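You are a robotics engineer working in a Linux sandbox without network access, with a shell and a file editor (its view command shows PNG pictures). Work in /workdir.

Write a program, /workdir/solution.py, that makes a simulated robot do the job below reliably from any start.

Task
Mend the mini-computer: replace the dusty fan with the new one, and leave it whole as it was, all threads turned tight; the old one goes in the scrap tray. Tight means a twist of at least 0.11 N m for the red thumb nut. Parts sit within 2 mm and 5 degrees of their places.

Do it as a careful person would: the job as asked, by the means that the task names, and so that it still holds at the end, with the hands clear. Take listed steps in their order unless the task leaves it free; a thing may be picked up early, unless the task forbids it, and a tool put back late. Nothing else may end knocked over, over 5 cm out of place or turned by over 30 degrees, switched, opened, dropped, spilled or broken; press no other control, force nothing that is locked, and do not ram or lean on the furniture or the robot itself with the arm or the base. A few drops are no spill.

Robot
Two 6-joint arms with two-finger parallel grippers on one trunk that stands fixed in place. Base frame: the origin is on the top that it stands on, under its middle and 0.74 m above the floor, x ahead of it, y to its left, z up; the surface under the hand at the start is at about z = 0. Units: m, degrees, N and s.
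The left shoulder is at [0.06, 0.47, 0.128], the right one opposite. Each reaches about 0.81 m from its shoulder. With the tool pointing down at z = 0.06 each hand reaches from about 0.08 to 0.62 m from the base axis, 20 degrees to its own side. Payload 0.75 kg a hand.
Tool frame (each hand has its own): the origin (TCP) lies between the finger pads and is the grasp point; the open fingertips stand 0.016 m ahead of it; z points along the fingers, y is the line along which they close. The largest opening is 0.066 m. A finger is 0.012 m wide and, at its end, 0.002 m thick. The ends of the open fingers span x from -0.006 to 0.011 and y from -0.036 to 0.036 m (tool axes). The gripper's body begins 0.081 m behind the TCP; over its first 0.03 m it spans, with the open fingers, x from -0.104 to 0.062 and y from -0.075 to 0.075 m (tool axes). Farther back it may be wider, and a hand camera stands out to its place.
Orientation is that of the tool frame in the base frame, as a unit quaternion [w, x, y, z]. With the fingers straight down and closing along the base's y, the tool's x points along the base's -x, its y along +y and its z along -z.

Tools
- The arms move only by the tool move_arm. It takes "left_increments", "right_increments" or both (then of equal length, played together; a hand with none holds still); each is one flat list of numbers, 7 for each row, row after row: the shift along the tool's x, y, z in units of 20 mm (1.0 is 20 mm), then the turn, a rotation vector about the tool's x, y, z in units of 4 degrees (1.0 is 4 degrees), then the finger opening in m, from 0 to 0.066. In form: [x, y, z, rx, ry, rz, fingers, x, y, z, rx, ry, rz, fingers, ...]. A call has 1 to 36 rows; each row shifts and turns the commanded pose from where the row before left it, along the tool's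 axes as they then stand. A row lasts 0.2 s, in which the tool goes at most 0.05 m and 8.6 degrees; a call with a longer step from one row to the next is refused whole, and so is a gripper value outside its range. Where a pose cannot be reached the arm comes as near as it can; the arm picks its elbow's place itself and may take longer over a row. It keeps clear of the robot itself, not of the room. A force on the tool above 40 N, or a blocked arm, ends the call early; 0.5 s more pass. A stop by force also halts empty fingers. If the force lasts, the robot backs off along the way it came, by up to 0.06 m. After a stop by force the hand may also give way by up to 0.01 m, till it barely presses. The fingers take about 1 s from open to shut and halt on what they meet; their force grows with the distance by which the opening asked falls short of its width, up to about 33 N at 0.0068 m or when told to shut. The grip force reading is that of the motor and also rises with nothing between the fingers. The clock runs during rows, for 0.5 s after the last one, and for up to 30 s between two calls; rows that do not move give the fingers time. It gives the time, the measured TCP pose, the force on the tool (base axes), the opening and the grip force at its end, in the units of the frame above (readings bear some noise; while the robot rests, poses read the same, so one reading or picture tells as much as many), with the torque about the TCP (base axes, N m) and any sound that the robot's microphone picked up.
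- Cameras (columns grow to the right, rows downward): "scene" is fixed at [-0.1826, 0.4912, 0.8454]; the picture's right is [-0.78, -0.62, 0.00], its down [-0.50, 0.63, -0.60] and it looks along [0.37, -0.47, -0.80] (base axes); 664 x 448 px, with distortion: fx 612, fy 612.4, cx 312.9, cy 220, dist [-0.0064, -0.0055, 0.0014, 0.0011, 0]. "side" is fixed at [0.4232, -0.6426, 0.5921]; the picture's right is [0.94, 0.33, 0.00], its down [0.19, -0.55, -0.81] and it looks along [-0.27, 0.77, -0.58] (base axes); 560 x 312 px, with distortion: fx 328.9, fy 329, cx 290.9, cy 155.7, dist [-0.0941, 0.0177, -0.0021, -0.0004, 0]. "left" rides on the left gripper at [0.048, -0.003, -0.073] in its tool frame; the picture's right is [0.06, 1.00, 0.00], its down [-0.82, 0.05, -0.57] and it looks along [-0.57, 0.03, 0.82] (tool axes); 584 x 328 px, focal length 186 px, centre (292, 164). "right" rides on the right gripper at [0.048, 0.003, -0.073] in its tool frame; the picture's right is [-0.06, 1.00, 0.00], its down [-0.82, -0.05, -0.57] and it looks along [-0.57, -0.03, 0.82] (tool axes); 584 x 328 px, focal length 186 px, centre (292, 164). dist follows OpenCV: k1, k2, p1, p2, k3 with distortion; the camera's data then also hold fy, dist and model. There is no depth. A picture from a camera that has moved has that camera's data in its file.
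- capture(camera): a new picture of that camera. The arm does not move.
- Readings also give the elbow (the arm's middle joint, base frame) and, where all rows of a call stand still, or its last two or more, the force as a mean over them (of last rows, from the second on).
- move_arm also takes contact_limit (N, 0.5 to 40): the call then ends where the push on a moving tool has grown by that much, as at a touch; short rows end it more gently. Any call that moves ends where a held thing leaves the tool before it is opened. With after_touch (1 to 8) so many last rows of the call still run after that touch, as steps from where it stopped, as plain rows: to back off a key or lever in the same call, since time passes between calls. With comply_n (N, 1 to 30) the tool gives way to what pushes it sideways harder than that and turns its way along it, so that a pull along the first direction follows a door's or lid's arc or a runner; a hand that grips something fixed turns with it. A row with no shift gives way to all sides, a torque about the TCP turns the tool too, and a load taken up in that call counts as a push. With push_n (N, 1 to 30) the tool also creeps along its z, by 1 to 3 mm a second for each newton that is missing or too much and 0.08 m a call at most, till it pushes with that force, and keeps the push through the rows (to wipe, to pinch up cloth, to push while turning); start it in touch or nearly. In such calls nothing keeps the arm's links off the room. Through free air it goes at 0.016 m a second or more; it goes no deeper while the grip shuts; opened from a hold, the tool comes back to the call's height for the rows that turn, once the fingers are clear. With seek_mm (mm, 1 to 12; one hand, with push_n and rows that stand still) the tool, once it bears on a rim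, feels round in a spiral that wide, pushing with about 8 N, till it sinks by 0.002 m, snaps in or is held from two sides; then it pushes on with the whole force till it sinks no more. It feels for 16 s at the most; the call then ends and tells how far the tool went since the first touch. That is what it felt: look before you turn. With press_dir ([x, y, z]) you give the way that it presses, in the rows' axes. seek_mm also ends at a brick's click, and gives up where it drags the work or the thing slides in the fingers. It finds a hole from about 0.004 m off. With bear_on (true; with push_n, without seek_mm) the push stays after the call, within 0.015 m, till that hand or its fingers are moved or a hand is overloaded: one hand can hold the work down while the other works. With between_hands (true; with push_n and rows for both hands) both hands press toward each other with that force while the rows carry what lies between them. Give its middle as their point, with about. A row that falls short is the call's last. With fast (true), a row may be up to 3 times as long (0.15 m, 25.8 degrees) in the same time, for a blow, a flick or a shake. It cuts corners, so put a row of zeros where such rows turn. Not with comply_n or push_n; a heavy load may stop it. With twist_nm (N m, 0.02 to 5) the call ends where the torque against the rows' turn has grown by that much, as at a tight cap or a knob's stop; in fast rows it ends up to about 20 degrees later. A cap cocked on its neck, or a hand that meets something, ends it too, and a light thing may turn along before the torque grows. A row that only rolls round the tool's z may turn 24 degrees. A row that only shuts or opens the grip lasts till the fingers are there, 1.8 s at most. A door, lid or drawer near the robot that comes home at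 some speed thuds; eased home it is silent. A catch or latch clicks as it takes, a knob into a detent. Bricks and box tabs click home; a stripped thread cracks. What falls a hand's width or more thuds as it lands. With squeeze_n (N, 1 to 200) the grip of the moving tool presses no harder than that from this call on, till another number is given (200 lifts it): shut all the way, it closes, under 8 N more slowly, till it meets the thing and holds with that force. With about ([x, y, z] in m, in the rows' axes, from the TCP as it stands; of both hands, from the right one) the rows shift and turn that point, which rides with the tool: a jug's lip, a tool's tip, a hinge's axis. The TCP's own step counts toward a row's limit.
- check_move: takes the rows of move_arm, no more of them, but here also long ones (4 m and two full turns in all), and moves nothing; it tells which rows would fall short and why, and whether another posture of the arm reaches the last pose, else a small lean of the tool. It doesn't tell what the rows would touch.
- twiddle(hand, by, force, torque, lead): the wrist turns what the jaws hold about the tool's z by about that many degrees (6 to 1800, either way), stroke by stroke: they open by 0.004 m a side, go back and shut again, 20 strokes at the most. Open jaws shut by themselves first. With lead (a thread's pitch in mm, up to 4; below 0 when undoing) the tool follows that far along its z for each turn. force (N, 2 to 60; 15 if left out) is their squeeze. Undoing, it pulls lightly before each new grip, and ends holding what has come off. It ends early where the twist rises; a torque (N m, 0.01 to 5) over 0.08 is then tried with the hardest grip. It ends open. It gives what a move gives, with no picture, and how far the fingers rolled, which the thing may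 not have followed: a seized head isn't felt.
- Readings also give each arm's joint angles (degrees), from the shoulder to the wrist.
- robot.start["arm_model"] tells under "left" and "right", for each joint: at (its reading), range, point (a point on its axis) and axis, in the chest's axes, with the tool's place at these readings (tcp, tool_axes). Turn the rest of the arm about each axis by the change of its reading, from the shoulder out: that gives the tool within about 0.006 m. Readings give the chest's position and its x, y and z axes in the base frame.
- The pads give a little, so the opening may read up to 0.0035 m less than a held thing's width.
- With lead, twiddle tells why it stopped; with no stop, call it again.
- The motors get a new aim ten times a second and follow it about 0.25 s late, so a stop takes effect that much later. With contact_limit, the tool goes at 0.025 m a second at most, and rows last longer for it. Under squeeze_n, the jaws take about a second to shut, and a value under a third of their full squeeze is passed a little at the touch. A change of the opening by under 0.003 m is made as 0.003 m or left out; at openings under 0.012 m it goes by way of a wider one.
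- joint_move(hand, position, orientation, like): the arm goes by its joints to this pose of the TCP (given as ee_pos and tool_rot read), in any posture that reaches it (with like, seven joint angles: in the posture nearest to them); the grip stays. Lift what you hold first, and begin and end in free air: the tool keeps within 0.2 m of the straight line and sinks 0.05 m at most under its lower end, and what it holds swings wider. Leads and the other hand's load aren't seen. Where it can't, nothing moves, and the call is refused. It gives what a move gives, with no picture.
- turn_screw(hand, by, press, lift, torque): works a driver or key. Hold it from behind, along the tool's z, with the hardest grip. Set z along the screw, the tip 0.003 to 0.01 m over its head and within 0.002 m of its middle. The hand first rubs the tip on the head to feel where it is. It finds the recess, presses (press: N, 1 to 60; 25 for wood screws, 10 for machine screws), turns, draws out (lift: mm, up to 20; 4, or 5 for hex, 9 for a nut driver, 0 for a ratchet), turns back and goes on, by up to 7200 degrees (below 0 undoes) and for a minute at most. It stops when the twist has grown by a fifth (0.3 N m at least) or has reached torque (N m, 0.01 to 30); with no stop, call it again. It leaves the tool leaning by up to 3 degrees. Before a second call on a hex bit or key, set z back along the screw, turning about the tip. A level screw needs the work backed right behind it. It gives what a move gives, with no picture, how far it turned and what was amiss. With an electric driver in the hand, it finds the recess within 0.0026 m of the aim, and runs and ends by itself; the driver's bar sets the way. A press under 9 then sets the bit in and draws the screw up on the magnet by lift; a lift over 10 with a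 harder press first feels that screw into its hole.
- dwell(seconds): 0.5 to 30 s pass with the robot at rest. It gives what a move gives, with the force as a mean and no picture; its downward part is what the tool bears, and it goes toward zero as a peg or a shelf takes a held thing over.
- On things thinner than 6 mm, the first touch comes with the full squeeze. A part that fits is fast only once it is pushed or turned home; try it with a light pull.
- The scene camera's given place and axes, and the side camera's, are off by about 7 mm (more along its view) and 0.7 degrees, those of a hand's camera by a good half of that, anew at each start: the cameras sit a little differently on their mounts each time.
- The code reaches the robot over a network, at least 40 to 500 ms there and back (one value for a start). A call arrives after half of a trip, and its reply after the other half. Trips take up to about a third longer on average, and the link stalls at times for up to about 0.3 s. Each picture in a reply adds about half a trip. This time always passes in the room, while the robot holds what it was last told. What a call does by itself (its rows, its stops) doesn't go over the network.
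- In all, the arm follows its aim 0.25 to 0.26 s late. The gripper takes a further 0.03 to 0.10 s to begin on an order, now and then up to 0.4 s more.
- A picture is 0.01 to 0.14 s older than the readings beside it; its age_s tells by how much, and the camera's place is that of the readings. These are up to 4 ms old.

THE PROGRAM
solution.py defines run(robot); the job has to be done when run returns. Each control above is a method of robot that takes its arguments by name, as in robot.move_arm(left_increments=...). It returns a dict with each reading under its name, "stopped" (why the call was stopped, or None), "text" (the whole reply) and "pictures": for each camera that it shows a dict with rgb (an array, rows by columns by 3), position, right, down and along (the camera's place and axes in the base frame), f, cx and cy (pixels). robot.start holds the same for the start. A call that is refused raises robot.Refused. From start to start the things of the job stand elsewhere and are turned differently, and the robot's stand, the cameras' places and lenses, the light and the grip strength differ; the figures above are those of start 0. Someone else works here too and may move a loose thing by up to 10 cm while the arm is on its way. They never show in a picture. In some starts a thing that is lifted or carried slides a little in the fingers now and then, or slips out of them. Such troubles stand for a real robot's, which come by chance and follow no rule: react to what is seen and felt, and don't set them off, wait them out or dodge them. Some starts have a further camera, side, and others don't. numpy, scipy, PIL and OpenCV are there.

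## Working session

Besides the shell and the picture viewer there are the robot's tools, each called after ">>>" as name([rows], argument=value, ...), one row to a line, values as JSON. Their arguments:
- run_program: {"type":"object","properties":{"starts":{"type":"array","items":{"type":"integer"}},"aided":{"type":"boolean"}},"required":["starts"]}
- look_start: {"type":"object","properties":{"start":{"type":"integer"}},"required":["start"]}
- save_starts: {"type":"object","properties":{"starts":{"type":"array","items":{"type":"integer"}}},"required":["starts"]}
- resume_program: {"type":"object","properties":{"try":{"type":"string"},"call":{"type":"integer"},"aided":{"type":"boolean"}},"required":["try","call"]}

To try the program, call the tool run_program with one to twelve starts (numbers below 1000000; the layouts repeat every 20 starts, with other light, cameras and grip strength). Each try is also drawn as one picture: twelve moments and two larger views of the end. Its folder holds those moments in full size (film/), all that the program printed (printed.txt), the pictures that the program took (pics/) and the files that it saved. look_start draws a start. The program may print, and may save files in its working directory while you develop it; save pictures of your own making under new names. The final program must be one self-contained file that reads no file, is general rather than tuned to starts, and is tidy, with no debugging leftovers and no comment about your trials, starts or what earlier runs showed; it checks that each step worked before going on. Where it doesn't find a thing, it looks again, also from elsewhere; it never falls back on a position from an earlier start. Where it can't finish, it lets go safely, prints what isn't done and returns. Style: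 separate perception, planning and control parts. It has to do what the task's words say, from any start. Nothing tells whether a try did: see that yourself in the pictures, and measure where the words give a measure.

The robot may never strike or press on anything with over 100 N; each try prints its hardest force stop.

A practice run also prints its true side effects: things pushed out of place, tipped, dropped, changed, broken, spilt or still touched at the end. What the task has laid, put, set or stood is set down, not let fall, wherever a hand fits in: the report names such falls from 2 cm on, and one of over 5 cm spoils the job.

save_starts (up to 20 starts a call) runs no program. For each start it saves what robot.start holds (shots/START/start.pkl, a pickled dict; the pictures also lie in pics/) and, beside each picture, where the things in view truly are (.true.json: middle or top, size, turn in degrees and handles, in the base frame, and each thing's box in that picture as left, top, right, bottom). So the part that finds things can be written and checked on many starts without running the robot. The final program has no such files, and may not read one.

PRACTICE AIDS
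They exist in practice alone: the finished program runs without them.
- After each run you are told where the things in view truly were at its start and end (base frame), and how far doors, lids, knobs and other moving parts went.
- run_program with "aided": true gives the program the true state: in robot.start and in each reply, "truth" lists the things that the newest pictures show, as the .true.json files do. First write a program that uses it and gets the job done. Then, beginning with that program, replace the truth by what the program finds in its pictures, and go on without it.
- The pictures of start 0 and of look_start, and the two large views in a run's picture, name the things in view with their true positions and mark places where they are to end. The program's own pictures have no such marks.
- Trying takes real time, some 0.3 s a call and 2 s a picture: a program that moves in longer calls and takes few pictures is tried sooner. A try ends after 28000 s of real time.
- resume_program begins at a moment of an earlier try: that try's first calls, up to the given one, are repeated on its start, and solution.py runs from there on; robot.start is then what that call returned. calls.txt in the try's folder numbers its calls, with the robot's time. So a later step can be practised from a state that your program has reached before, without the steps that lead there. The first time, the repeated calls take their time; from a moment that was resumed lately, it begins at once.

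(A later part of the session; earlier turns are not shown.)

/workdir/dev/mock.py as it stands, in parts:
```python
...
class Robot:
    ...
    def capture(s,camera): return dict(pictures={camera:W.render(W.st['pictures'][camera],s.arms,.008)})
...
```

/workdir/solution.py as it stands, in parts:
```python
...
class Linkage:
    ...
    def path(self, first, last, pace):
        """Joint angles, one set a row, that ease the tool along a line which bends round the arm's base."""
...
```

>>> run_program(starts=[100,101,102,103,104,105,106,107,108,109,110,111])

```text
start 100: the program ran to its end; ended at 816 s after 428 calls; force stops 0; side effects: none; picture: runs/041_start100/film.png
truly, at the start (base frame, m): mini-computer middle [0.189, 0.007, 0.029], turned -31.0 degrees; new fan middle [0.368, -0.213, 0.014], turned -68.0 degrees; finned lid middle [0.189, 0.007, 0.046], turned -31.0 degrees; red thumb nut middle [0.223, -0.014, 0.058], turned -31.0 degrees; scrap top [0.265, 0.32, 0.004], turned -103.0 degrees; new parts tray middle [0.292, -0.18, 0.008], turned -76.0 degrees; mini-computer leaflet middle [0.52, 0.062, 0.133], turned -89.0 degrees; scrap tray middle [0.265, 0.32, 0.014], turned -103.0 degrees
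truly, at the end (base frame, m): mini-computer middle [0.188, 0.008, 0.029], turned -31.0 degrees; finned lid middle [0.188, 0.008, 0.046], turned -31.0 degrees; red thumb nut middle [0.244, -0.046, 0.008], turned -90.0 degrees; dusty fan middle [0.261, 0.324, 0.01], turned -13.0 degrees; scrap top [0.265, 0.32, 0.004], turned -103.0 degrees; scrap tray middle [0.265, 0.32, 0.014], turned -103.0 degrees; new parts tray middle [0.292, -0.18, 0.008], turned -76.0 degrees; mended phone middle [0.218, -0.75, 0.008], turned -84.0 degrees; mini-computer leaflet middle [0.528, 0.07, 0.133], turned -87.0 degrees
put_nut_on: the thumb nut has moved
put_nut_on: the thumb nut is not on its stud
put_nut_on: the thumb nut is not where it was
put_nut_on: the thumb nut is not where it was
put_nut_on: the thumb nut is not where it was
put_nut_on: the thumb nut is not where it was
put_nut_on: the thumb nut is not where it was
put_nut_on: the thumb nut is not where it was
Not done: put nut on, tighten nut, withdraw

start 101: the program ran to its end; ended at 672 s after 415 calls; force stops 0; side effects: none; picture: runs/041_start101/film.png
truly, at the start (base frame, m): mini-computer middle [0.196, -0.032, 0.029], turned -100.0 degrees; new fan middle [0.25, -0.27, 0.012], turned 98.0 degrees; finned lid middle [0.196, -0.032, 0.046], turned -100.0 degrees; red thumb nut middle [0.189, -0.072, 0.058], turned -100.0 degrees; scrap top [0.32, 0.33, 0.004], turned -77.0 degrees; new parts tray middle [0.255, -0.195, 0.008], turned -90.0 degrees; mini-computer leaflet middle [0.511, 0.006, 0.133], turned -91.0 degrees; scrap tray middle [0.32, 0.33, 0.014], turned -77.0 degrees
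truly, at the end (base frame, m): mini-computer middle [0.197, -0.028, 0.029], turned -99.0 degrees; new fan middle [0.199, -0.012, 0.029], turned 81.0 degrees; finned lid middle [0.197, -0.028, 0.046], turned -98.0 degrees; red thumb nut middle [0.191, -0.067, 0.058], turned 33.0 degrees; dusty fan middle [0.318, 0.332, 0.01], turned 13.0 degrees; scrap top [0.32, 0.33, 0.004], turned -77.0 degrees; scrap tray middle [0.32, 0.33, 0.014], turned -77.0 degrees; new parts tray middle [0.255, -0.195, 0.008], turned -90.0 degrees; mended phone middle [0.218, -0.75, 0.008], turned -84.0 degrees
Done: the new fan is in, the lid is on, the thumb nut is tight and the dusty fan is in the scrap tray.

start 102: the program ran to its end; ended at 743 s after 456 calls; force stops 0; side effects: none; picture: runs/041_start102/film.png
truly, at the start (base frame, m): mini-computer middle [0.171, 0.123, 0.029], turned -15.0 degrees; new fan middle [0.285, -0.268, 0.013], turned -44.0 degrees; finned lid middle [0.171, 0.123, 0.046], turned -15.0 degrees; red thumb nut middle [0.209, 0.113, 0.058], turned -15.0 degrees; scrap top [0.251, 0.344, 0.004], turned -116.0 degrees; new parts tray middle [0.36, -0.211, 0.008], turned -97.0 degrees; scrap tray middle [0.251, 0.344, 0.014], turned -116.0 degrees; mended phone middle [0.218, -0.75, 0.008], turned -84.0 degrees
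truly, at the end (base frame, m): mini-computer middle [0.166, 0.131, 0.029], turned -13.0 degrees; new fan middle [0.15, 0.135, 0.029], turned 77.0 degrees; finned lid middle [0.166, 0.132, 0.046], turned -13.0 degrees; red thumb nut middle [0.205, 0.122, 0.058], turned -148.0 degrees; dusty fan middle [0.241, 0.354, 0.01], turned -25.0 degrees; scrap top [0.251, 0.344, 0.004], turned -116.0 degrees; scrap tray middle [0.251, 0.344, 0.014], turned -116.0 degrees; new parts tray middle [0.36, -0.211, 0.008], turned -97.0 degrees; mini-computer leaflet middle [0.514, 0.124, 0.133], turned -93.0 degrees; mended phone middle [0.218, -0.75, 0.008], turned -84.0 degrees
Done: the new fan is in, the lid is on, the thumb nut is tight and the dusty fan is in the scrap tray.

start 103: the program ran to its end; ended at 837 s after 514 calls; force stops 0; side effects: none; picture: runs/041_start103/film.png
truly, at the start (base frame, m): mini-computer middle [0.133, 0.079, 0.029], turned -93.0 degrees; new fan middle [0.29, -0.259, 0.015], turned 89.0 degrees; finned lid middle [0.133, 0.079, 0.046], turned -93.0 degrees; red thumb nut middle [0.131, 0.039, 0.058], turned -93.0 degrees; scrap top [0.198, 0.283, 0.004], turned -90.0 degrees; mini-computer leaflet middle [0.425, 0.005, 0.133], turned -90.0 degrees; new parts tray middle [0.244, -0.23, 0.008], turned -96.0 degrees; scrap tray middle [0.198, 0.283, 0.014], turned -90.0 degrees
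truly, at the end (base frame, m): mini-computer middle [0.132, 0.08, 0.029], turned -93.0 degrees; new fan middle [0.133, 0.096, 0.029], turned -3.0 degrees; finned lid middle [0.133, 0.08, 0.046], turned -93.0 degrees; red thumb nut middle [0.13, 0.04, 0.058], turned 162.0 degrees; dusty fan middle [0.195, 0.287, 0.01], turned 1.0 degrees; scrap top [0.197, 0.283, 0.004], turned -90.0 degrees; scrap tray middle [0.197, 0.283, 0.014], turned -90.0 degrees; new parts tray middle [0.242, -0.23, 0.008], turned -96.0 degrees; mini-computer leaflet middle [0.425, 0.005, 0.133], turned -90.0 degrees
take_lid_off: the left arm stopped short: stopped in row 13 (left hand): the held thing left the tool; the commanded pose is now the measured one
put_nut_on: the thumb nut did not go on
Done: the new fan is in, the lid is on, the thumb nut is tight and the dusty fan is in the scrap tray.

start 104: the program ran to its end; ended at 751 s after 436 calls; force stops 0; side effects: none; picture: runs/041_start104/film.png
truly, at the start (base frame, m): mini-computer middle [0.157, 0.041, 0.029], turned -74.0 degrees; new fan middle [0.195, -0.263, 0.014], turned 38.0 degrees; finned lid middle [0.157, 0.041, 0.046], turned -74.0 degrees; red thumb nut middle [0.168, 0.003, 0.058], turned -74.0 degrees; scrap top [0.268, 0.29, 0.004], turned -92.0 degrees; mini-computer leaflet middle [0.465, 0.049, 0.133], turned -86.0 degrees; new parts tray middle [0.244, -0.184, 0.008], turned -77.0 degrees; scrap tray middle [0.268, 0.29, 0.014], turned -92.0 degrees
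truly, at the end (base frame, m): mini-computer middle [0.155, 0.044, 0.029], turned -75.0 degrees; new fan middle [0.151, 0.06, 0.029], turned 105.0 degrees; finned lid middle [0.155, 0.044, 0.046], turned -75.0 degrees; red thumb nut middle [0.165, 0.005, 0.058], turned 42.0 degrees; dusty fan middle [0.264, 0.291, 0.01], turned 179.0 degrees; scrap top [0.268, 0.29, 0.004], turned -92.0 degrees; scrap tray middle [0.268, 0.29, 0.014], turned -92.0 degrees; new parts tray middle [0.244, -0.184, 0.008], turned -77.0 degrees; mended phone middle [0.168, -0.75, 0.008], turned -84.0 degrees; mini-computer leaflet middle [0.465, 0.049, 0.133], turned -86.0 degrees
Done: the new fan is in, the lid is on, the thumb nut is tight and the dusty fan is in the scrap tray.

start 105: the program ran to its end; ended at 706 s after 426 calls; force stops 0; side effects: none; picture: runs/041_start105/film.png
truly, at the start (base frame, m): mini-computer middle [0.19, -0.066, 0.029], turned -50.0 degrees; new fan middle [0.365, -0.25, 0.014], turned 122.0 degrees; finned lid middle [0.19, -0.066, 0.046], turned -50.0 degrees; red thumb nut middle [0.216, -0.096, 0.058], turned -50.0 degrees; scrap top [0.374, 0.223, 0.004], turned -96.0 degrees; scrap tray middle [0.374, 0.223, 0.014], turned -96.0 degrees; mini-computer leaflet middle [0.563, 0.124, 0.133], turned -87.0 degrees; new parts tray middle [0.399, -0.236, 0.008], turned -66.0 degrees
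truly, at the end (base frame, m): mini-computer middle [0.191, -0.068, 0.029], turned -51.0 degrees; new fan middle [0.181, -0.056, 0.029], turned -142.0 degrees; finned lid middle [0.191, -0.068, 0.046], turned -52.0 degrees; red thumb nut middle [0.216, -0.099, 0.058], turned 118.0 degrees; dusty fan middle [0.37, 0.224, 0.01], turned 174.0 degrees; scrap top [0.374, 0.223, 0.004], turned -96.0 degrees; new parts tray middle [0.399, -0.236, 0.008], turned -66.0 degrees; scrap tray middle [0.374, 0.223, 0.014], turned -96.0 degrees; mini-computer leaflet middle [0.563, 0.124, 0.133], turned -87.0 degrees
Done: the new fan is in, the lid is on, the thumb nut is tight and the dusty fan is in the scrap tray.

start 106: the program ran to its end; ended at 815 s after 467 calls; force stops 0; side effects: none; picture: runs/041_start106/film.png
truly, at the start (base frame, m): mini-computer middle [0.156, -0.037, 0.029], turned -55.0 degrees; new fan middle [0.305, -0.32, 0.016], turned 66.0 degrees; finned lid middle [0.156, -0.037, 0.046], turned -55.0 degrees; red thumb nut middle [0.178, -0.07, 0.058], turned -55.0 degrees; scrap top [0.352, 0.31, 0.004], turned -96.0 degrees; new parts tray middle [0.354, -0.268, 0.008], turned -88.0 degrees; mini-computer leaflet middle [0.544, -0.036, 0.133], turned -89.0 degrees; scrap tray middle [0.352, 0.31, 0.014], turned -96.0 degrees
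truly, at the end (base frame, m): mini-computer middle [0.156, -0.034, 0.029], turned -55.0 degrees; new fan middle [0.147, -0.021, 0.029], turned 35.0 degrees; finned lid middle [0.156, -0.034, 0.046], turned -55.0 degrees; red thumb nut middle [0.179, -0.066, 0.058], turned 68.0 degrees; dusty fan middle [0.352, 0.309, 0.01], turned -6.0 degrees; scrap top [0.352, 0.31, 0.004], turned -96.0 degrees; scrap tray middle [0.352, 0.31, 0.014], turned -96.0 degrees; new parts tray middle [0.354, -0.268, 0.008], turned -88.0 degrees; mended phone middle [0.268, -0.8, 0.008], turned -84.0 degrees
Done: the new fan is in, the lid is on, the thumb nut is tight and the dusty fan is in the scrap tray.

start 107: the program ran to its end; ended at 624 s after 389 calls; force stops 0; side effects: none; picture: runs/041_start107/film.png
truly, at the start (base frame, m): mini-computer middle [0.203, 0.014, 0.029], turned 62.0 degrees; new fan middle [0.093, 0.287, 0.013], turned 104.0 degrees; finned lid middle [0.203, 0.014, 0.046], turned 62.0 degrees; red thumb nut middle [0.222, 0.049, 0.058], turned 62.0 degrees; scrap top [0.04, -0.24, 0.004], turned 116.0 degrees; scrap tray middle [0.04, -0.24, 0.014], turned 116.0 degrees; new parts tray middle [0.017, 0.291, 0.008], turned 78.0 degrees
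truly, at the end (base frame, m): mini-computer middle [0.203, 0.018, 0.029], turned 64.0 degrees; new fan middle [0.196, 0.004, 0.029], turned -26.0 degrees; finned lid middle [0.203, 0.018, 0.046], turned 64.0 degrees; red thumb nut middle [0.221, 0.054, 0.058], turned -114.0 degrees; dusty fan middle [0.04, -0.244, 0.01], turned 26.0 degrees; scrap top [0.04, -0.24, 0.004], turned 116.0 degrees; new parts tray middle [0.017, 0.291, 0.008], turned 78.0 degrees; scrap tray middle [0.04, -0.24, 0.014], turned 116.0 degrees; travel adaptor middle [0.282, 0.8, 0.011], turned 82.0 degrees
Done: the new fan is in, the lid is on, the thumb nut is tight and the dusty fan is in the scrap tray.

start 108: the program ran to its end; ended at 825 s after 483 calls; force stops 0; side effects: none; picture: runs/041_start108/film.png
truly, at the start (base frame, m): mini-computer middle [0.338, -0.018, 0.029], turned -98.0 degrees; new fan middle [0.37, -0.308, 0.019], turned 130.0 degrees; finned lid middle [0.338, -0.018, 0.046], turned -98.0 degrees; red thumb nut middle [0.332, -0.058, 0.058], turned -98.0 degrees; scrap top [0.337, 0.298, 0.004], turned -96.0 degrees; new parts tray middle [0.339, -0.27, 0.008], turned -102.0 degrees; scrap tray middle [0.337, 0.298, 0.014], turned -96.0 degrees; mini-computer leaflet middle [0.559, -0.021, 0.133], turned -89.0 degrees
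truly, at the end (base frame, m): mini-computer middle [0.336, -0.015, 0.029], turned -100.0 degrees; new fan middle [0.34, 0.0, 0.029], turned 80.0 degrees; finned lid middle [0.336, -0.015, 0.046], turned -100.0 degrees; red thumb nut middle [0.329, -0.054, 0.058], turned -26.0 degrees; dusty fan middle [0.334, 0.3, 0.01], turned -6.0 degrees; scrap top [0.337, 0.298, 0.004], turned -96.0 degrees; scrap tray middle [0.337, 0.298, 0.014], turned -96.0 degrees; new parts tray middle [0.339, -0.27, 0.008], turned -102.0 degrees
Done: the new fan is in, the lid is on, the thumb nut is tight and the dusty fan is in the scrap tray.

start 109: the program ran to its end; ended at 1168 s after 647 calls; force stops 0; side effects: none; picture: runs/041_start109/film.png
truly, at the start (base frame, m): mini-computer middle [0.366, 0.042, 0.029], turned -107.0 degrees; new fan middle [0.38, -0.293, 0.019], turned 75.0 degrees; finned lid middle [0.366, 0.042, 0.046], turned -107.0 degrees; red thumb nut middle [0.355, 0.004, 0.058], turned -107.0 degrees; scrap top [0.309, 0.262, 0.004], turned -88.0 degrees; scrap tray middle [0.309, 0.262, 0.014], turned -88.0 degrees; new parts tray middle [0.335, -0.282, 0.008], turned -65.0 degrees; mini-computer leaflet middle [0.558, -0.017, 0.133], turned -90.0 degrees
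truly, at the end (base frame, m): mini-computer middle [0.36, 0.042, 0.029], turned -112.0 degrees; new fan middle [0.366, 0.058, 0.029], turned 68.0 degrees; finned lid middle [0.36, 0.042, 0.046], turned -112.0 degrees; red thumb nut middle [0.345, 0.005, 0.058], turned 42.0 degrees; dusty fan middle [0.305, 0.263, 0.01], turned 1.0 degrees; scrap top [0.309, 0.262, 0.004], turned -88.0 degrees; new parts tray middle [0.335, -0.282, 0.008], turned -65.0 degrees; scrap tray middle [0.309, 0.262, 0.014], turned -88.0 degrees; mended phone middle [0.268, -0.8, 0.008], turned -84.0 degrees
fit_new_fan: the new fan did not go on
put_lid_on: the lid has moved
Done: the new fan is in, the lid is on, the thumb nut is tight and the dusty fan is in the scrap tray.

start 110: the program ran to its end; ended at 677 s after 439 calls; force stops 0; side effects: none; picture: runs/041_start110/film.png
truly, at the start (base frame, m): mini-computer middle [0.197, 0.087, 0.029], turned -89.0 degrees; new fan middle [0.252, -0.2, 0.012], turned 79.0 degrees; finned lid middle [0.197, 0.087, 0.046], turned -89.0 degrees; red thumb nut middle [0.197, 0.047, 0.058], turned -89.0 degrees; scrap top [0.236, 0.279, 0.004], turned -67.0 degrees; mini-computer leaflet middle [0.472, -0.025, 0.133], turned -93.0 degrees; scrap tray middle [0.236, 0.279, 0.014], turned -67.0 degrees; new parts tray middle [0.266, -0.283, 0.008], turned -101.0 degrees
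truly, at the end (base frame, m): mini-computer middle [0.198, 0.091, 0.029], turned -89.0 degrees; new fan middle [0.197, 0.106, 0.029], turned 91.0 degrees; finned lid middle [0.197, 0.091, 0.046], turned -89.0 degrees; red thumb nut middle [0.198, 0.051, 0.058], turned 40.0 degrees; dusty fan middle [0.233, 0.283, 0.01], turned 23.0 degrees; scrap top [0.236, 0.279, 0.004], turned -67.0 degrees; new parts tray middle [0.266, -0.283, 0.008], turned -101.0 degrees; scrap tray middle [0.236, 0.279, 0.014], turned -67.0 degrees; mini-computer leaflet middle [0.472, -0.025, 0.133], turned -93.0 degrees
Done: the new fan is in, the lid is on, the thumb nut is tight and the dusty fan is in the scrap tray.

start 111: the program ran to its end; ended at 704 s after 461 calls; force stops 0; side effects: none; picture: runs/041_start111/film.png
truly, at the start (base frame, m): mini-computer middle [0.341, 0.072, 0.029], turned -78.0 degrees; new fan middle [0.357, -0.305, 0.019], turned 80.0 degrees; finned lid middle [0.341, 0.072, 0.046], turned -78.0 degrees; red thumb nut middle [0.349, 0.033, 0.058], turned -78.0 degrees; scrap top [0.34, 0.277, 0.004], turned -85.0 degrees; scrap tray middle [0.34, 0.277, 0.014], turned -85.0 degrees; new parts tray middle [0.373, -0.275, 0.008], turned -88.0 degrees; mini-computer leaflet middle [0.569, -0.016, 0.133], turned -93.0 degrees
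truly, at the end (base frame, m): mini-computer middle [0.339, 0.073, 0.029], turned -80.0 degrees; new fan middle [0.336, 0.088, 0.029], turned 100.0 degrees; finned lid middle [0.338, 0.073, 0.046], turned -80.0 degrees; red thumb nut middle [0.345, 0.034, 0.058], turned 99.0 degrees; dusty fan middle [0.338, 0.281, 0.01], turned 5.0 degrees; scrap top [0.34, 0.276, 0.004], turned -85.0 degrees; scrap tray middle [0.34, 0.276, 0.014], turned -85.0 degrees; new parts tray middle [0.373, -0.275, 0.008], turned -88.0 degrees; mended phone middle [0.268, -0.8, 0.008], turned -84.0 degrees
Done: the new fan is in, the lid is on, the thumb nut is tight and the dusty fan is in the scrap tray.
```

```bash
cd /workdir && md5sum solution.py && ls runs/041_start100/pics/*.png | tail -42 | xargs -n1 basename | tr '\n' ' ' && python3 - <<'E'
import glob,cv2,numpy as np,os
F=[f for f in sorted(glob.glob('/workdir/runs/041_start100/pics/*.png')) if 'left' in f or 'right' in f]
F=F[-18:-2]
ims=[]
for f in F:
    im=cv2.imread(f)[20:250,150:440]; im=cv2.resize(im,(319,253)); cv2.putText(im,os.path.basename(f)[:-4],(3,13),0,.45,(0,255,255),1,cv2.LINE_AA); ims.append(im)
cv2.imwrite('/workdir/pics/z.png',np.vstack([np.hstack(ims[i:i+4]) for i in range(0,16,4)]))
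E
```

```text
484494c8a68dd49dbfdf112d98ea3ff1  solution.py
332_left.png 335_left.png 338_left.png 341_left.png 344_left.png 351_left.png 353_left.png 356_left.png 358_left.png 366_left.png 368_left.png 373_left.png 379_scene.png 380_side.png 384_left.png 388_left.png 391_left.png 396_left.png 401_scene.png 402_side.png 406_left.png 410_left.png 413_left.png 418_left.png 423_scene.png 424_side.png 428_left.png 432_left.png 434_left.png 439_left.png 443_scene.png 444_side.png 448_left.png 451_left.png 453_left.png 457_left.png 461_scene.png 462_side.png 466_left.png 468_left.png 470_left.png 473_left.png 
```

View /workdir/pics/z.png

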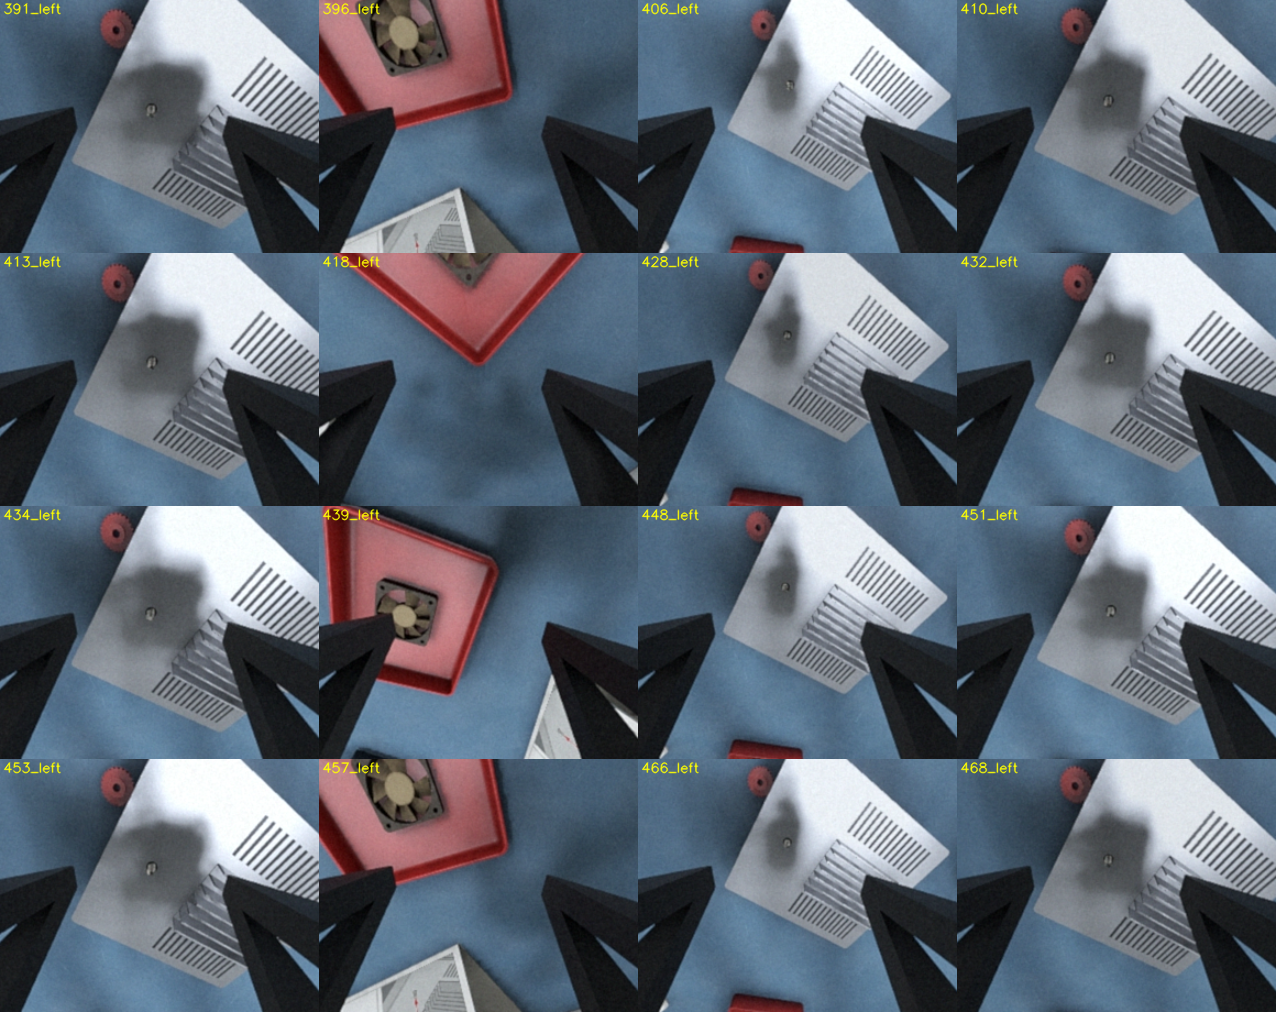

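```bash
cd /workdir && python3 - <<'E'
import glob,cv2,numpy as np,os
N='320 326 329 332 335 338 341 344 351 353 356 358 366 368 373 384'.split()
F=[f for f in sorted(glob.glob('/workdir/runs/041_start100/pics/*.png')) if 'left' in f or 'right' in f]
k=[i for i,f in enumerate(F) if '384_' in f][0]
F=F[k-15:k+1]
ims=[]
for f in F:
    im=cv2.imread(f)[20:250,150:440]; im=cv2.resize(im,(319,253)); cv2.putText(im,os.path.basename(f)[:-4],(3,13),0,.45,(0,255,255),1,cv2.LINE_AA); ims.append(im)
cv2.imwrite('/workdir/pics/z2.png',np.vstack([np.hstack(ims[i:i+4]) for i in range(0,16,4)]))
E
```

```text
(no output)
```

View /workdir/pics/z2.png

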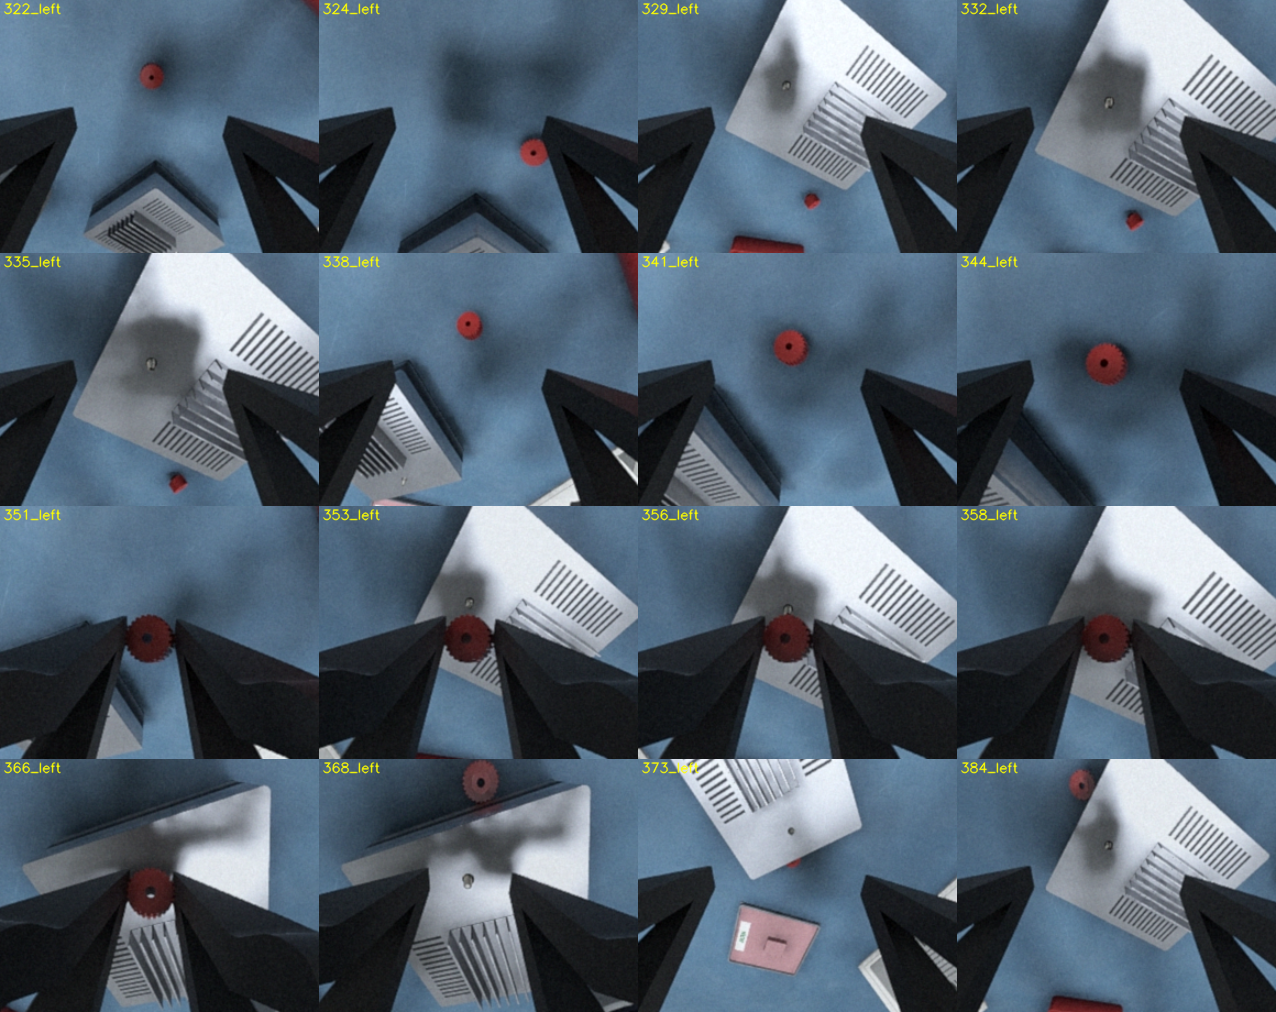

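```bash
cd /workdir && sed -n '305,335p' runs/041_start100/calls.txt | awk '{printf "%s %s %s | ",$1,$2,$4}'; ls runs/041_start100/ runs/041_start100/film
```

```text
305 590.9 move_arm | 306 591.1 capture | 307 597.2 move_arm | 308 597.4 capture | 309 599.5 move_arm | 310 601.1 move_arm | 311 601.4 capture | 312 603.4 move_arm | 313 603.7 capture | 314 609.6 move_arm | 315 611.0 move_arm | 316 612.4 move_arm | 317 613.8 move_arm | 318 614.9 move_arm | 319 618.6 move_arm | 320 618.9 capture | 321 621.2 move_arm | 322 621.5 capture | 323 622.7 move_arm | 324 625.1 move_arm | 325 627.9 move_arm | 326 634.4 move_arm | 327 634.7 capture | 328 636.1 move_arm | 329 638.1 move_arm | 330 639.1 move_arm | 331 643.1 move_arm | 332 643.4 capture | 333 643.9 capture | 334 647.3 move_arm | 335 649.6 move_arm | runs/041_start100/:
calls.txt
film
film.png
pics
printed.txt
solution.py

runs/041_start100/film:
00_0s.png
01_39s.png
02_75s.png
03_112s.png
04_161s.png
05_233s.png
06_294s.png
07_412s.png
08_577s.png
09_678s.png
10_717s.png
11_816s.png
```

```bash
cd /workdir && cat > solution.py <<'E'
def run(robot):
    def show(tag):
        r = robot.capture(camera='left')
        print(tag, r['left_ee_pos'], r['left_finger_gap'], r['left_contact_force'], [(x['name'], x['centre'], x['tilt'], x['yaw']) for x in r['truth'] if x['name'] in ('red thumb nut', 'finned lid')])
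    show('now')
E
```

```text
(no output)
```

>>> resume_program(try="041_start100", call=314, aided=true)

```text
start 100: the program crashed; ended at 610 s after 1 calls; force stops 0; side effects: pc nut is still touched; picture: runs/042_start100/film.png
truly, at the start (base frame, m): mini-computer middle [0.189, 0.007, 0.029], turned -31.0 degrees; new fan middle [0.368, -0.213, 0.014], turned -68.0 degrees; finned lid middle [0.189, 0.007, 0.046], turned -31.0 degrees; red thumb nut middle [0.223, -0.014, 0.058], turned -31.0 degrees; scrap top [0.265, 0.32, 0.004], turned -103.0 degrees; new parts tray middle [0.292, -0.18, 0.008], turned -76.0 degrees; mini-computer leaflet middle [0.52, 0.062, 0.133], turned -89.0 degrees; scrap tray middle [0.265, 0.32, 0.014], turned -103.0 degrees
truly, at the end (base frame, m): mini-computer middle [0.188, 0.008, 0.029], turned -31.0 degrees; finned lid middle [0.188, 0.008, 0.046], turned -31.0 degrees; red thumb nut middle [0.222, -0.013, 0.072], turned 89.0 degrees; dusty fan middle [0.261, 0.324, 0.01], turned -13.0 degrees; scrap top [0.265, 0.32, 0.004], turned -103.0 degrees; new parts tray middle [0.292, -0.18, 0.008], turned -76.0 degrees; mini-computer leaflet middle [0.528, 0.07, 0.133], turned -87.0 degrees; scrap tray middle [0.265, 0.32, 0.014], turned -103.0 degrees; mended phone middle [0.218, -0.75, 0.008], turned -84.0 degrees
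Traceback (most recent call last):
  File "solution.py", line 5, in run
    show('now')
    ~~~~^^^^^^^
  File "solution.py", line 4, in show
    print(tag, r['left_ee_pos'], r['left_finger_gap'], r['left_contact_force'], [(x['name'], x['centre'], x['tilt'], x['yaw']) for x in r['truth'] if x['name'] in ('red thumb nut', 'finned lid')])
               ~^^^^^^^^^^^^^^^
KeyError: 'left_ee_pos'
```

>>> resume_program(try="041_start100", call=317, aided=true)

```text
start 100: the program crashed; ended at 614 s after 1 calls; force stops 0; side effects: pc nut is still touched; picture: runs/043_start100/film.png
truly, at the start (base frame, m): mini-computer middle [0.189, 0.007, 0.029], turned -31.0 degrees; new fan middle [0.368, -0.213, 0.014], turned -68.0 degrees; finned lid middle [0.189, 0.007, 0.046], turned -31.0 degrees; red thumb nut middle [0.223, -0.014, 0.058], turned -31.0 degrees; scrap top [0.265, 0.32, 0.004], turned -103.0 degrees; new parts tray middle [0.292, -0.18, 0.008], turned -76.0 degrees; mini-computer leaflet middle [0.52, 0.062, 0.133], turned -89.0 degrees; scrap tray middle [0.265, 0.32, 0.014], turned -103.0 degrees
truly, at the end (base frame, m): mini-computer middle [0.188, 0.008, 0.029], turned -31.0 degrees; finned lid middle [0.188, 0.008, 0.046], turned -31.0 degrees; red thumb nut middle [0.222, -0.011, 0.065], turned 105.0 degrees; dusty fan middle [0.261, 0.324, 0.01], turned -13.0 degrees; scrap top [0.265, 0.32, 0.004], turned -103.0 degrees; new parts tray middle [0.292, -0.18, 0.008], turned -76.0 degrees; mini-computer leaflet middle [0.528, 0.07, 0.133], turned -87.0 degrees; scrap tray middle [0.265, 0.32, 0.014], turned -103.0 degrees; mended phone middle [0.218, -0.75, 0.008], turned -84.0 degrees
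Traceback (most recent call last):
  File "solution.py", line 5, in run
    show('now')
    ~~~~^^^^^^^
  File "solution.py", line 4, in show
    print(tag, r['left_ee_pos'], r['left_finger_gap'], r['left_contact_force'], [(x['name'], x['centre'], x['tilt'], x['yaw']) for x in r['truth'] if x['name'] in ('red thumb nut', 'finned lid')])
               ~^^^^^^^^^^^^^^^
KeyError: 'left_ee_pos'
```

>>> resume_program(try="041_start100", call=319, aided=true)

```text
start 100: the program crashed; ended at 619 s after 1 calls; force stops 0; side effects: pc nut is still touched; picture: runs/044_start100/film.png
truly, at the start (base frame, m): mini-computer middle [0.189, 0.007, 0.029], turned -31.0 degrees; new fan middle [0.368, -0.213, 0.014], turned -68.0 degrees; finned lid middle [0.189, 0.007, 0.046], turned -31.0 degrees; red thumb nut middle [0.223, -0.014, 0.058], turned -31.0 degrees; scrap top [0.265, 0.32, 0.004], turned -103.0 degrees; new parts tray middle [0.292, -0.18, 0.008], turned -76.0 degrees; mini-computer leaflet middle [0.52, 0.062, 0.133], turned -89.0 degrees; scrap tray middle [0.265, 0.32, 0.014], turned -103.0 degrees
truly, at the end (base frame, m): mini-computer middle [0.188, 0.008, 0.029], turned -31.0 degrees; finned lid middle [0.188, 0.008, 0.046], turned -31.0 degrees; red thumb nut middle [0.222, -0.014, 0.068], turned 146.0 degrees; dusty fan middle [0.261, 0.324, 0.01], turned -13.0 degrees; scrap top [0.265, 0.32, 0.004], turned -103.0 degrees; new parts tray middle [0.292, -0.18, 0.008], turned -76.0 degrees; mini-computer leaflet middle [0.528, 0.07, 0.133], turned -87.0 degrees; scrap tray middle [0.265, 0.32, 0.014], turned -103.0 degrees; mended phone middle [0.218, -0.75, 0.008], turned -84.0 degrees
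Traceback (most recent call last):
  File "solution.py", line 5, in run
    show('now')
    ~~~~^^^^^^^
  File "solution.py", line 4, in show
    print(tag, r['left_ee_pos'], r['left_finger_gap'], r['left_contact_force'], [(x['name'], x['centre'], x['tilt'], x['yaw']) for x in r['truth'] if x['name'] in ('red thumb nut', 'finned lid')])
               ~^^^^^^^^^^^^^^^
KeyError: 'left_ee_pos'
```

```bash
cd /workdir && cp final_041.py solution.py && md5sum solution.py; grep -h -A14 "=== put_nut_on" /dev/null; for s in 72 76 79; do sed -n '/=== put_nut_on/,/=== tighten/p' runs/037_start$s/out.txt | grep "held\|seated\|sink\|placed\|sits\| nut 0" | tail -9 | cut -c1-110; done
```

```text
484494c8a68dd49dbfdf112d98ea3ff1  solution.py
278 509 held thumb nut 0.98 59 <0.9 -0.0 19.1 y-0.1 t0.1,-0.6>
280 521 seated at 73.07
281 522 sink [ 193.64 -104.76   76.93] to 74.57 lean 0.29 [1.2, 1.5, 4.2]
282 523 sink [ 193.54 -104.96   74.35] to 74.57 lean 0.56 [0.5, 2.6, 11.4]
283 525 sink [ 193.54 -104.86   74.26] to 71.07 lean 1.13 [-1.8, -5.7, 10.8]
283 525 placed <40.0 0.2 55.2 y-13.3 t-0.2,-0.4>
286 529 held thumb nut 0.97 58 <1.0 -0.1 19.5 y-0.1 t0.2,-0.7>
286 529 sits thumb nut <-0.5 0.1 0.4 y-0.0 t0.0,0.0>
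288 531 nut 0.93 <39.8 0.2 53.7 y0.0 t0.0,0.0>
288 616 seated at 74.88
289 618 sink [134.03  28.75  75.5 ] to 76.38 lean -0.11 [-0.4, 9.8, -0.5]
290 619 sink [134.13  28.75  75.5 ] to 72.88 lean 0.40 [0.4, -1.3, 14.3]
291 621 sink [134.13  28.75  75.4 ] to 72.88 lean 0.91 [-1.9, 1.6, 14.1]
292 622 sink [134.13  28.75  75.41] to 72.88 lean 1.36 [-1.4, 8.8, 15.0]
292 622 placed <40.1 -0.3 54.5 y-118.5 t-0.5,0.1>
295 628 held thumb nut 0.95 56 <-0.1 0.0 22.1 y-0.5 t-0.1,-0.7>
295 628 sits thumb nut <0.6 -0.2 -1.1 y-0.0 t0.0,0.0>
297 630 nut 0.97 <39.8 -0.1 53.6 y-0.0 t0.0,-0.0>
291 530 sink [247.71 -77.05  77.35] to 77.37 lean 0.24 [-4.4, -8.6, 1.3]
292 532 sink [247.22 -76.77  74.16] to 73.87 lean 0.00 [-3.0, -7.7, 4.8]
293 532 sink [247.22 -76.77  74.16] to 73.87 lean 0.30 [-0.9, -4.4, 9.9]
294 534 sink [247.21 -76.76  74.16] to 73.87 lean 0.50 [-6.1, -12.1, 9.0]
295 535 sink [247.21 -76.76  74.16] to 73.87 lean 0.80 [-4.8, -8.5, 13.5]
296 536 sink [247.21 -76.76  74.16] to 73.87 lean 1.10 [-6.6, -11.3, 15.5]
296 536 placed <40.2 -0.8 52.3 y-65.7 t-1.3,-0.9>
299 540 held thumb nut 1.00 61 <0.6 0.0 22.1 y0.2 t-0.2,1.0>
299 540 sits thumb nut <-0.0 0.1 -1.4 y0.0 t0.0,0.0>
```

```bash
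cd /workdir && md5sum solution.py final_041.py && ls && wc -l src/* && ls runs | tail -20
```

```text
484494c8a68dd49dbfdf112d98ea3ff1  solution.py
484494c8a68dd49dbfdf112d98ea3ff1  final_041.py
dev
final_030.py
final_041.py
pics
runs
shots
solution.py
src
src_024
src_025
src_027
src_030
src_041
start0
  117 src/a_geometry.py
  433 src/b_perception.py
  250 src/c_planning.py
  287 src/d_control.py
  538 src/e_job.py
 1625 total
037_start87
037_start91
038_start79
039_start87
040_start87
041_start100
041_start101
041_start102
041_start103
041_start104
041_start105
041_start106
041_start107
041_start108
041_start109
041_start110
041_start111
042_start100
043_start100
044_start100
```

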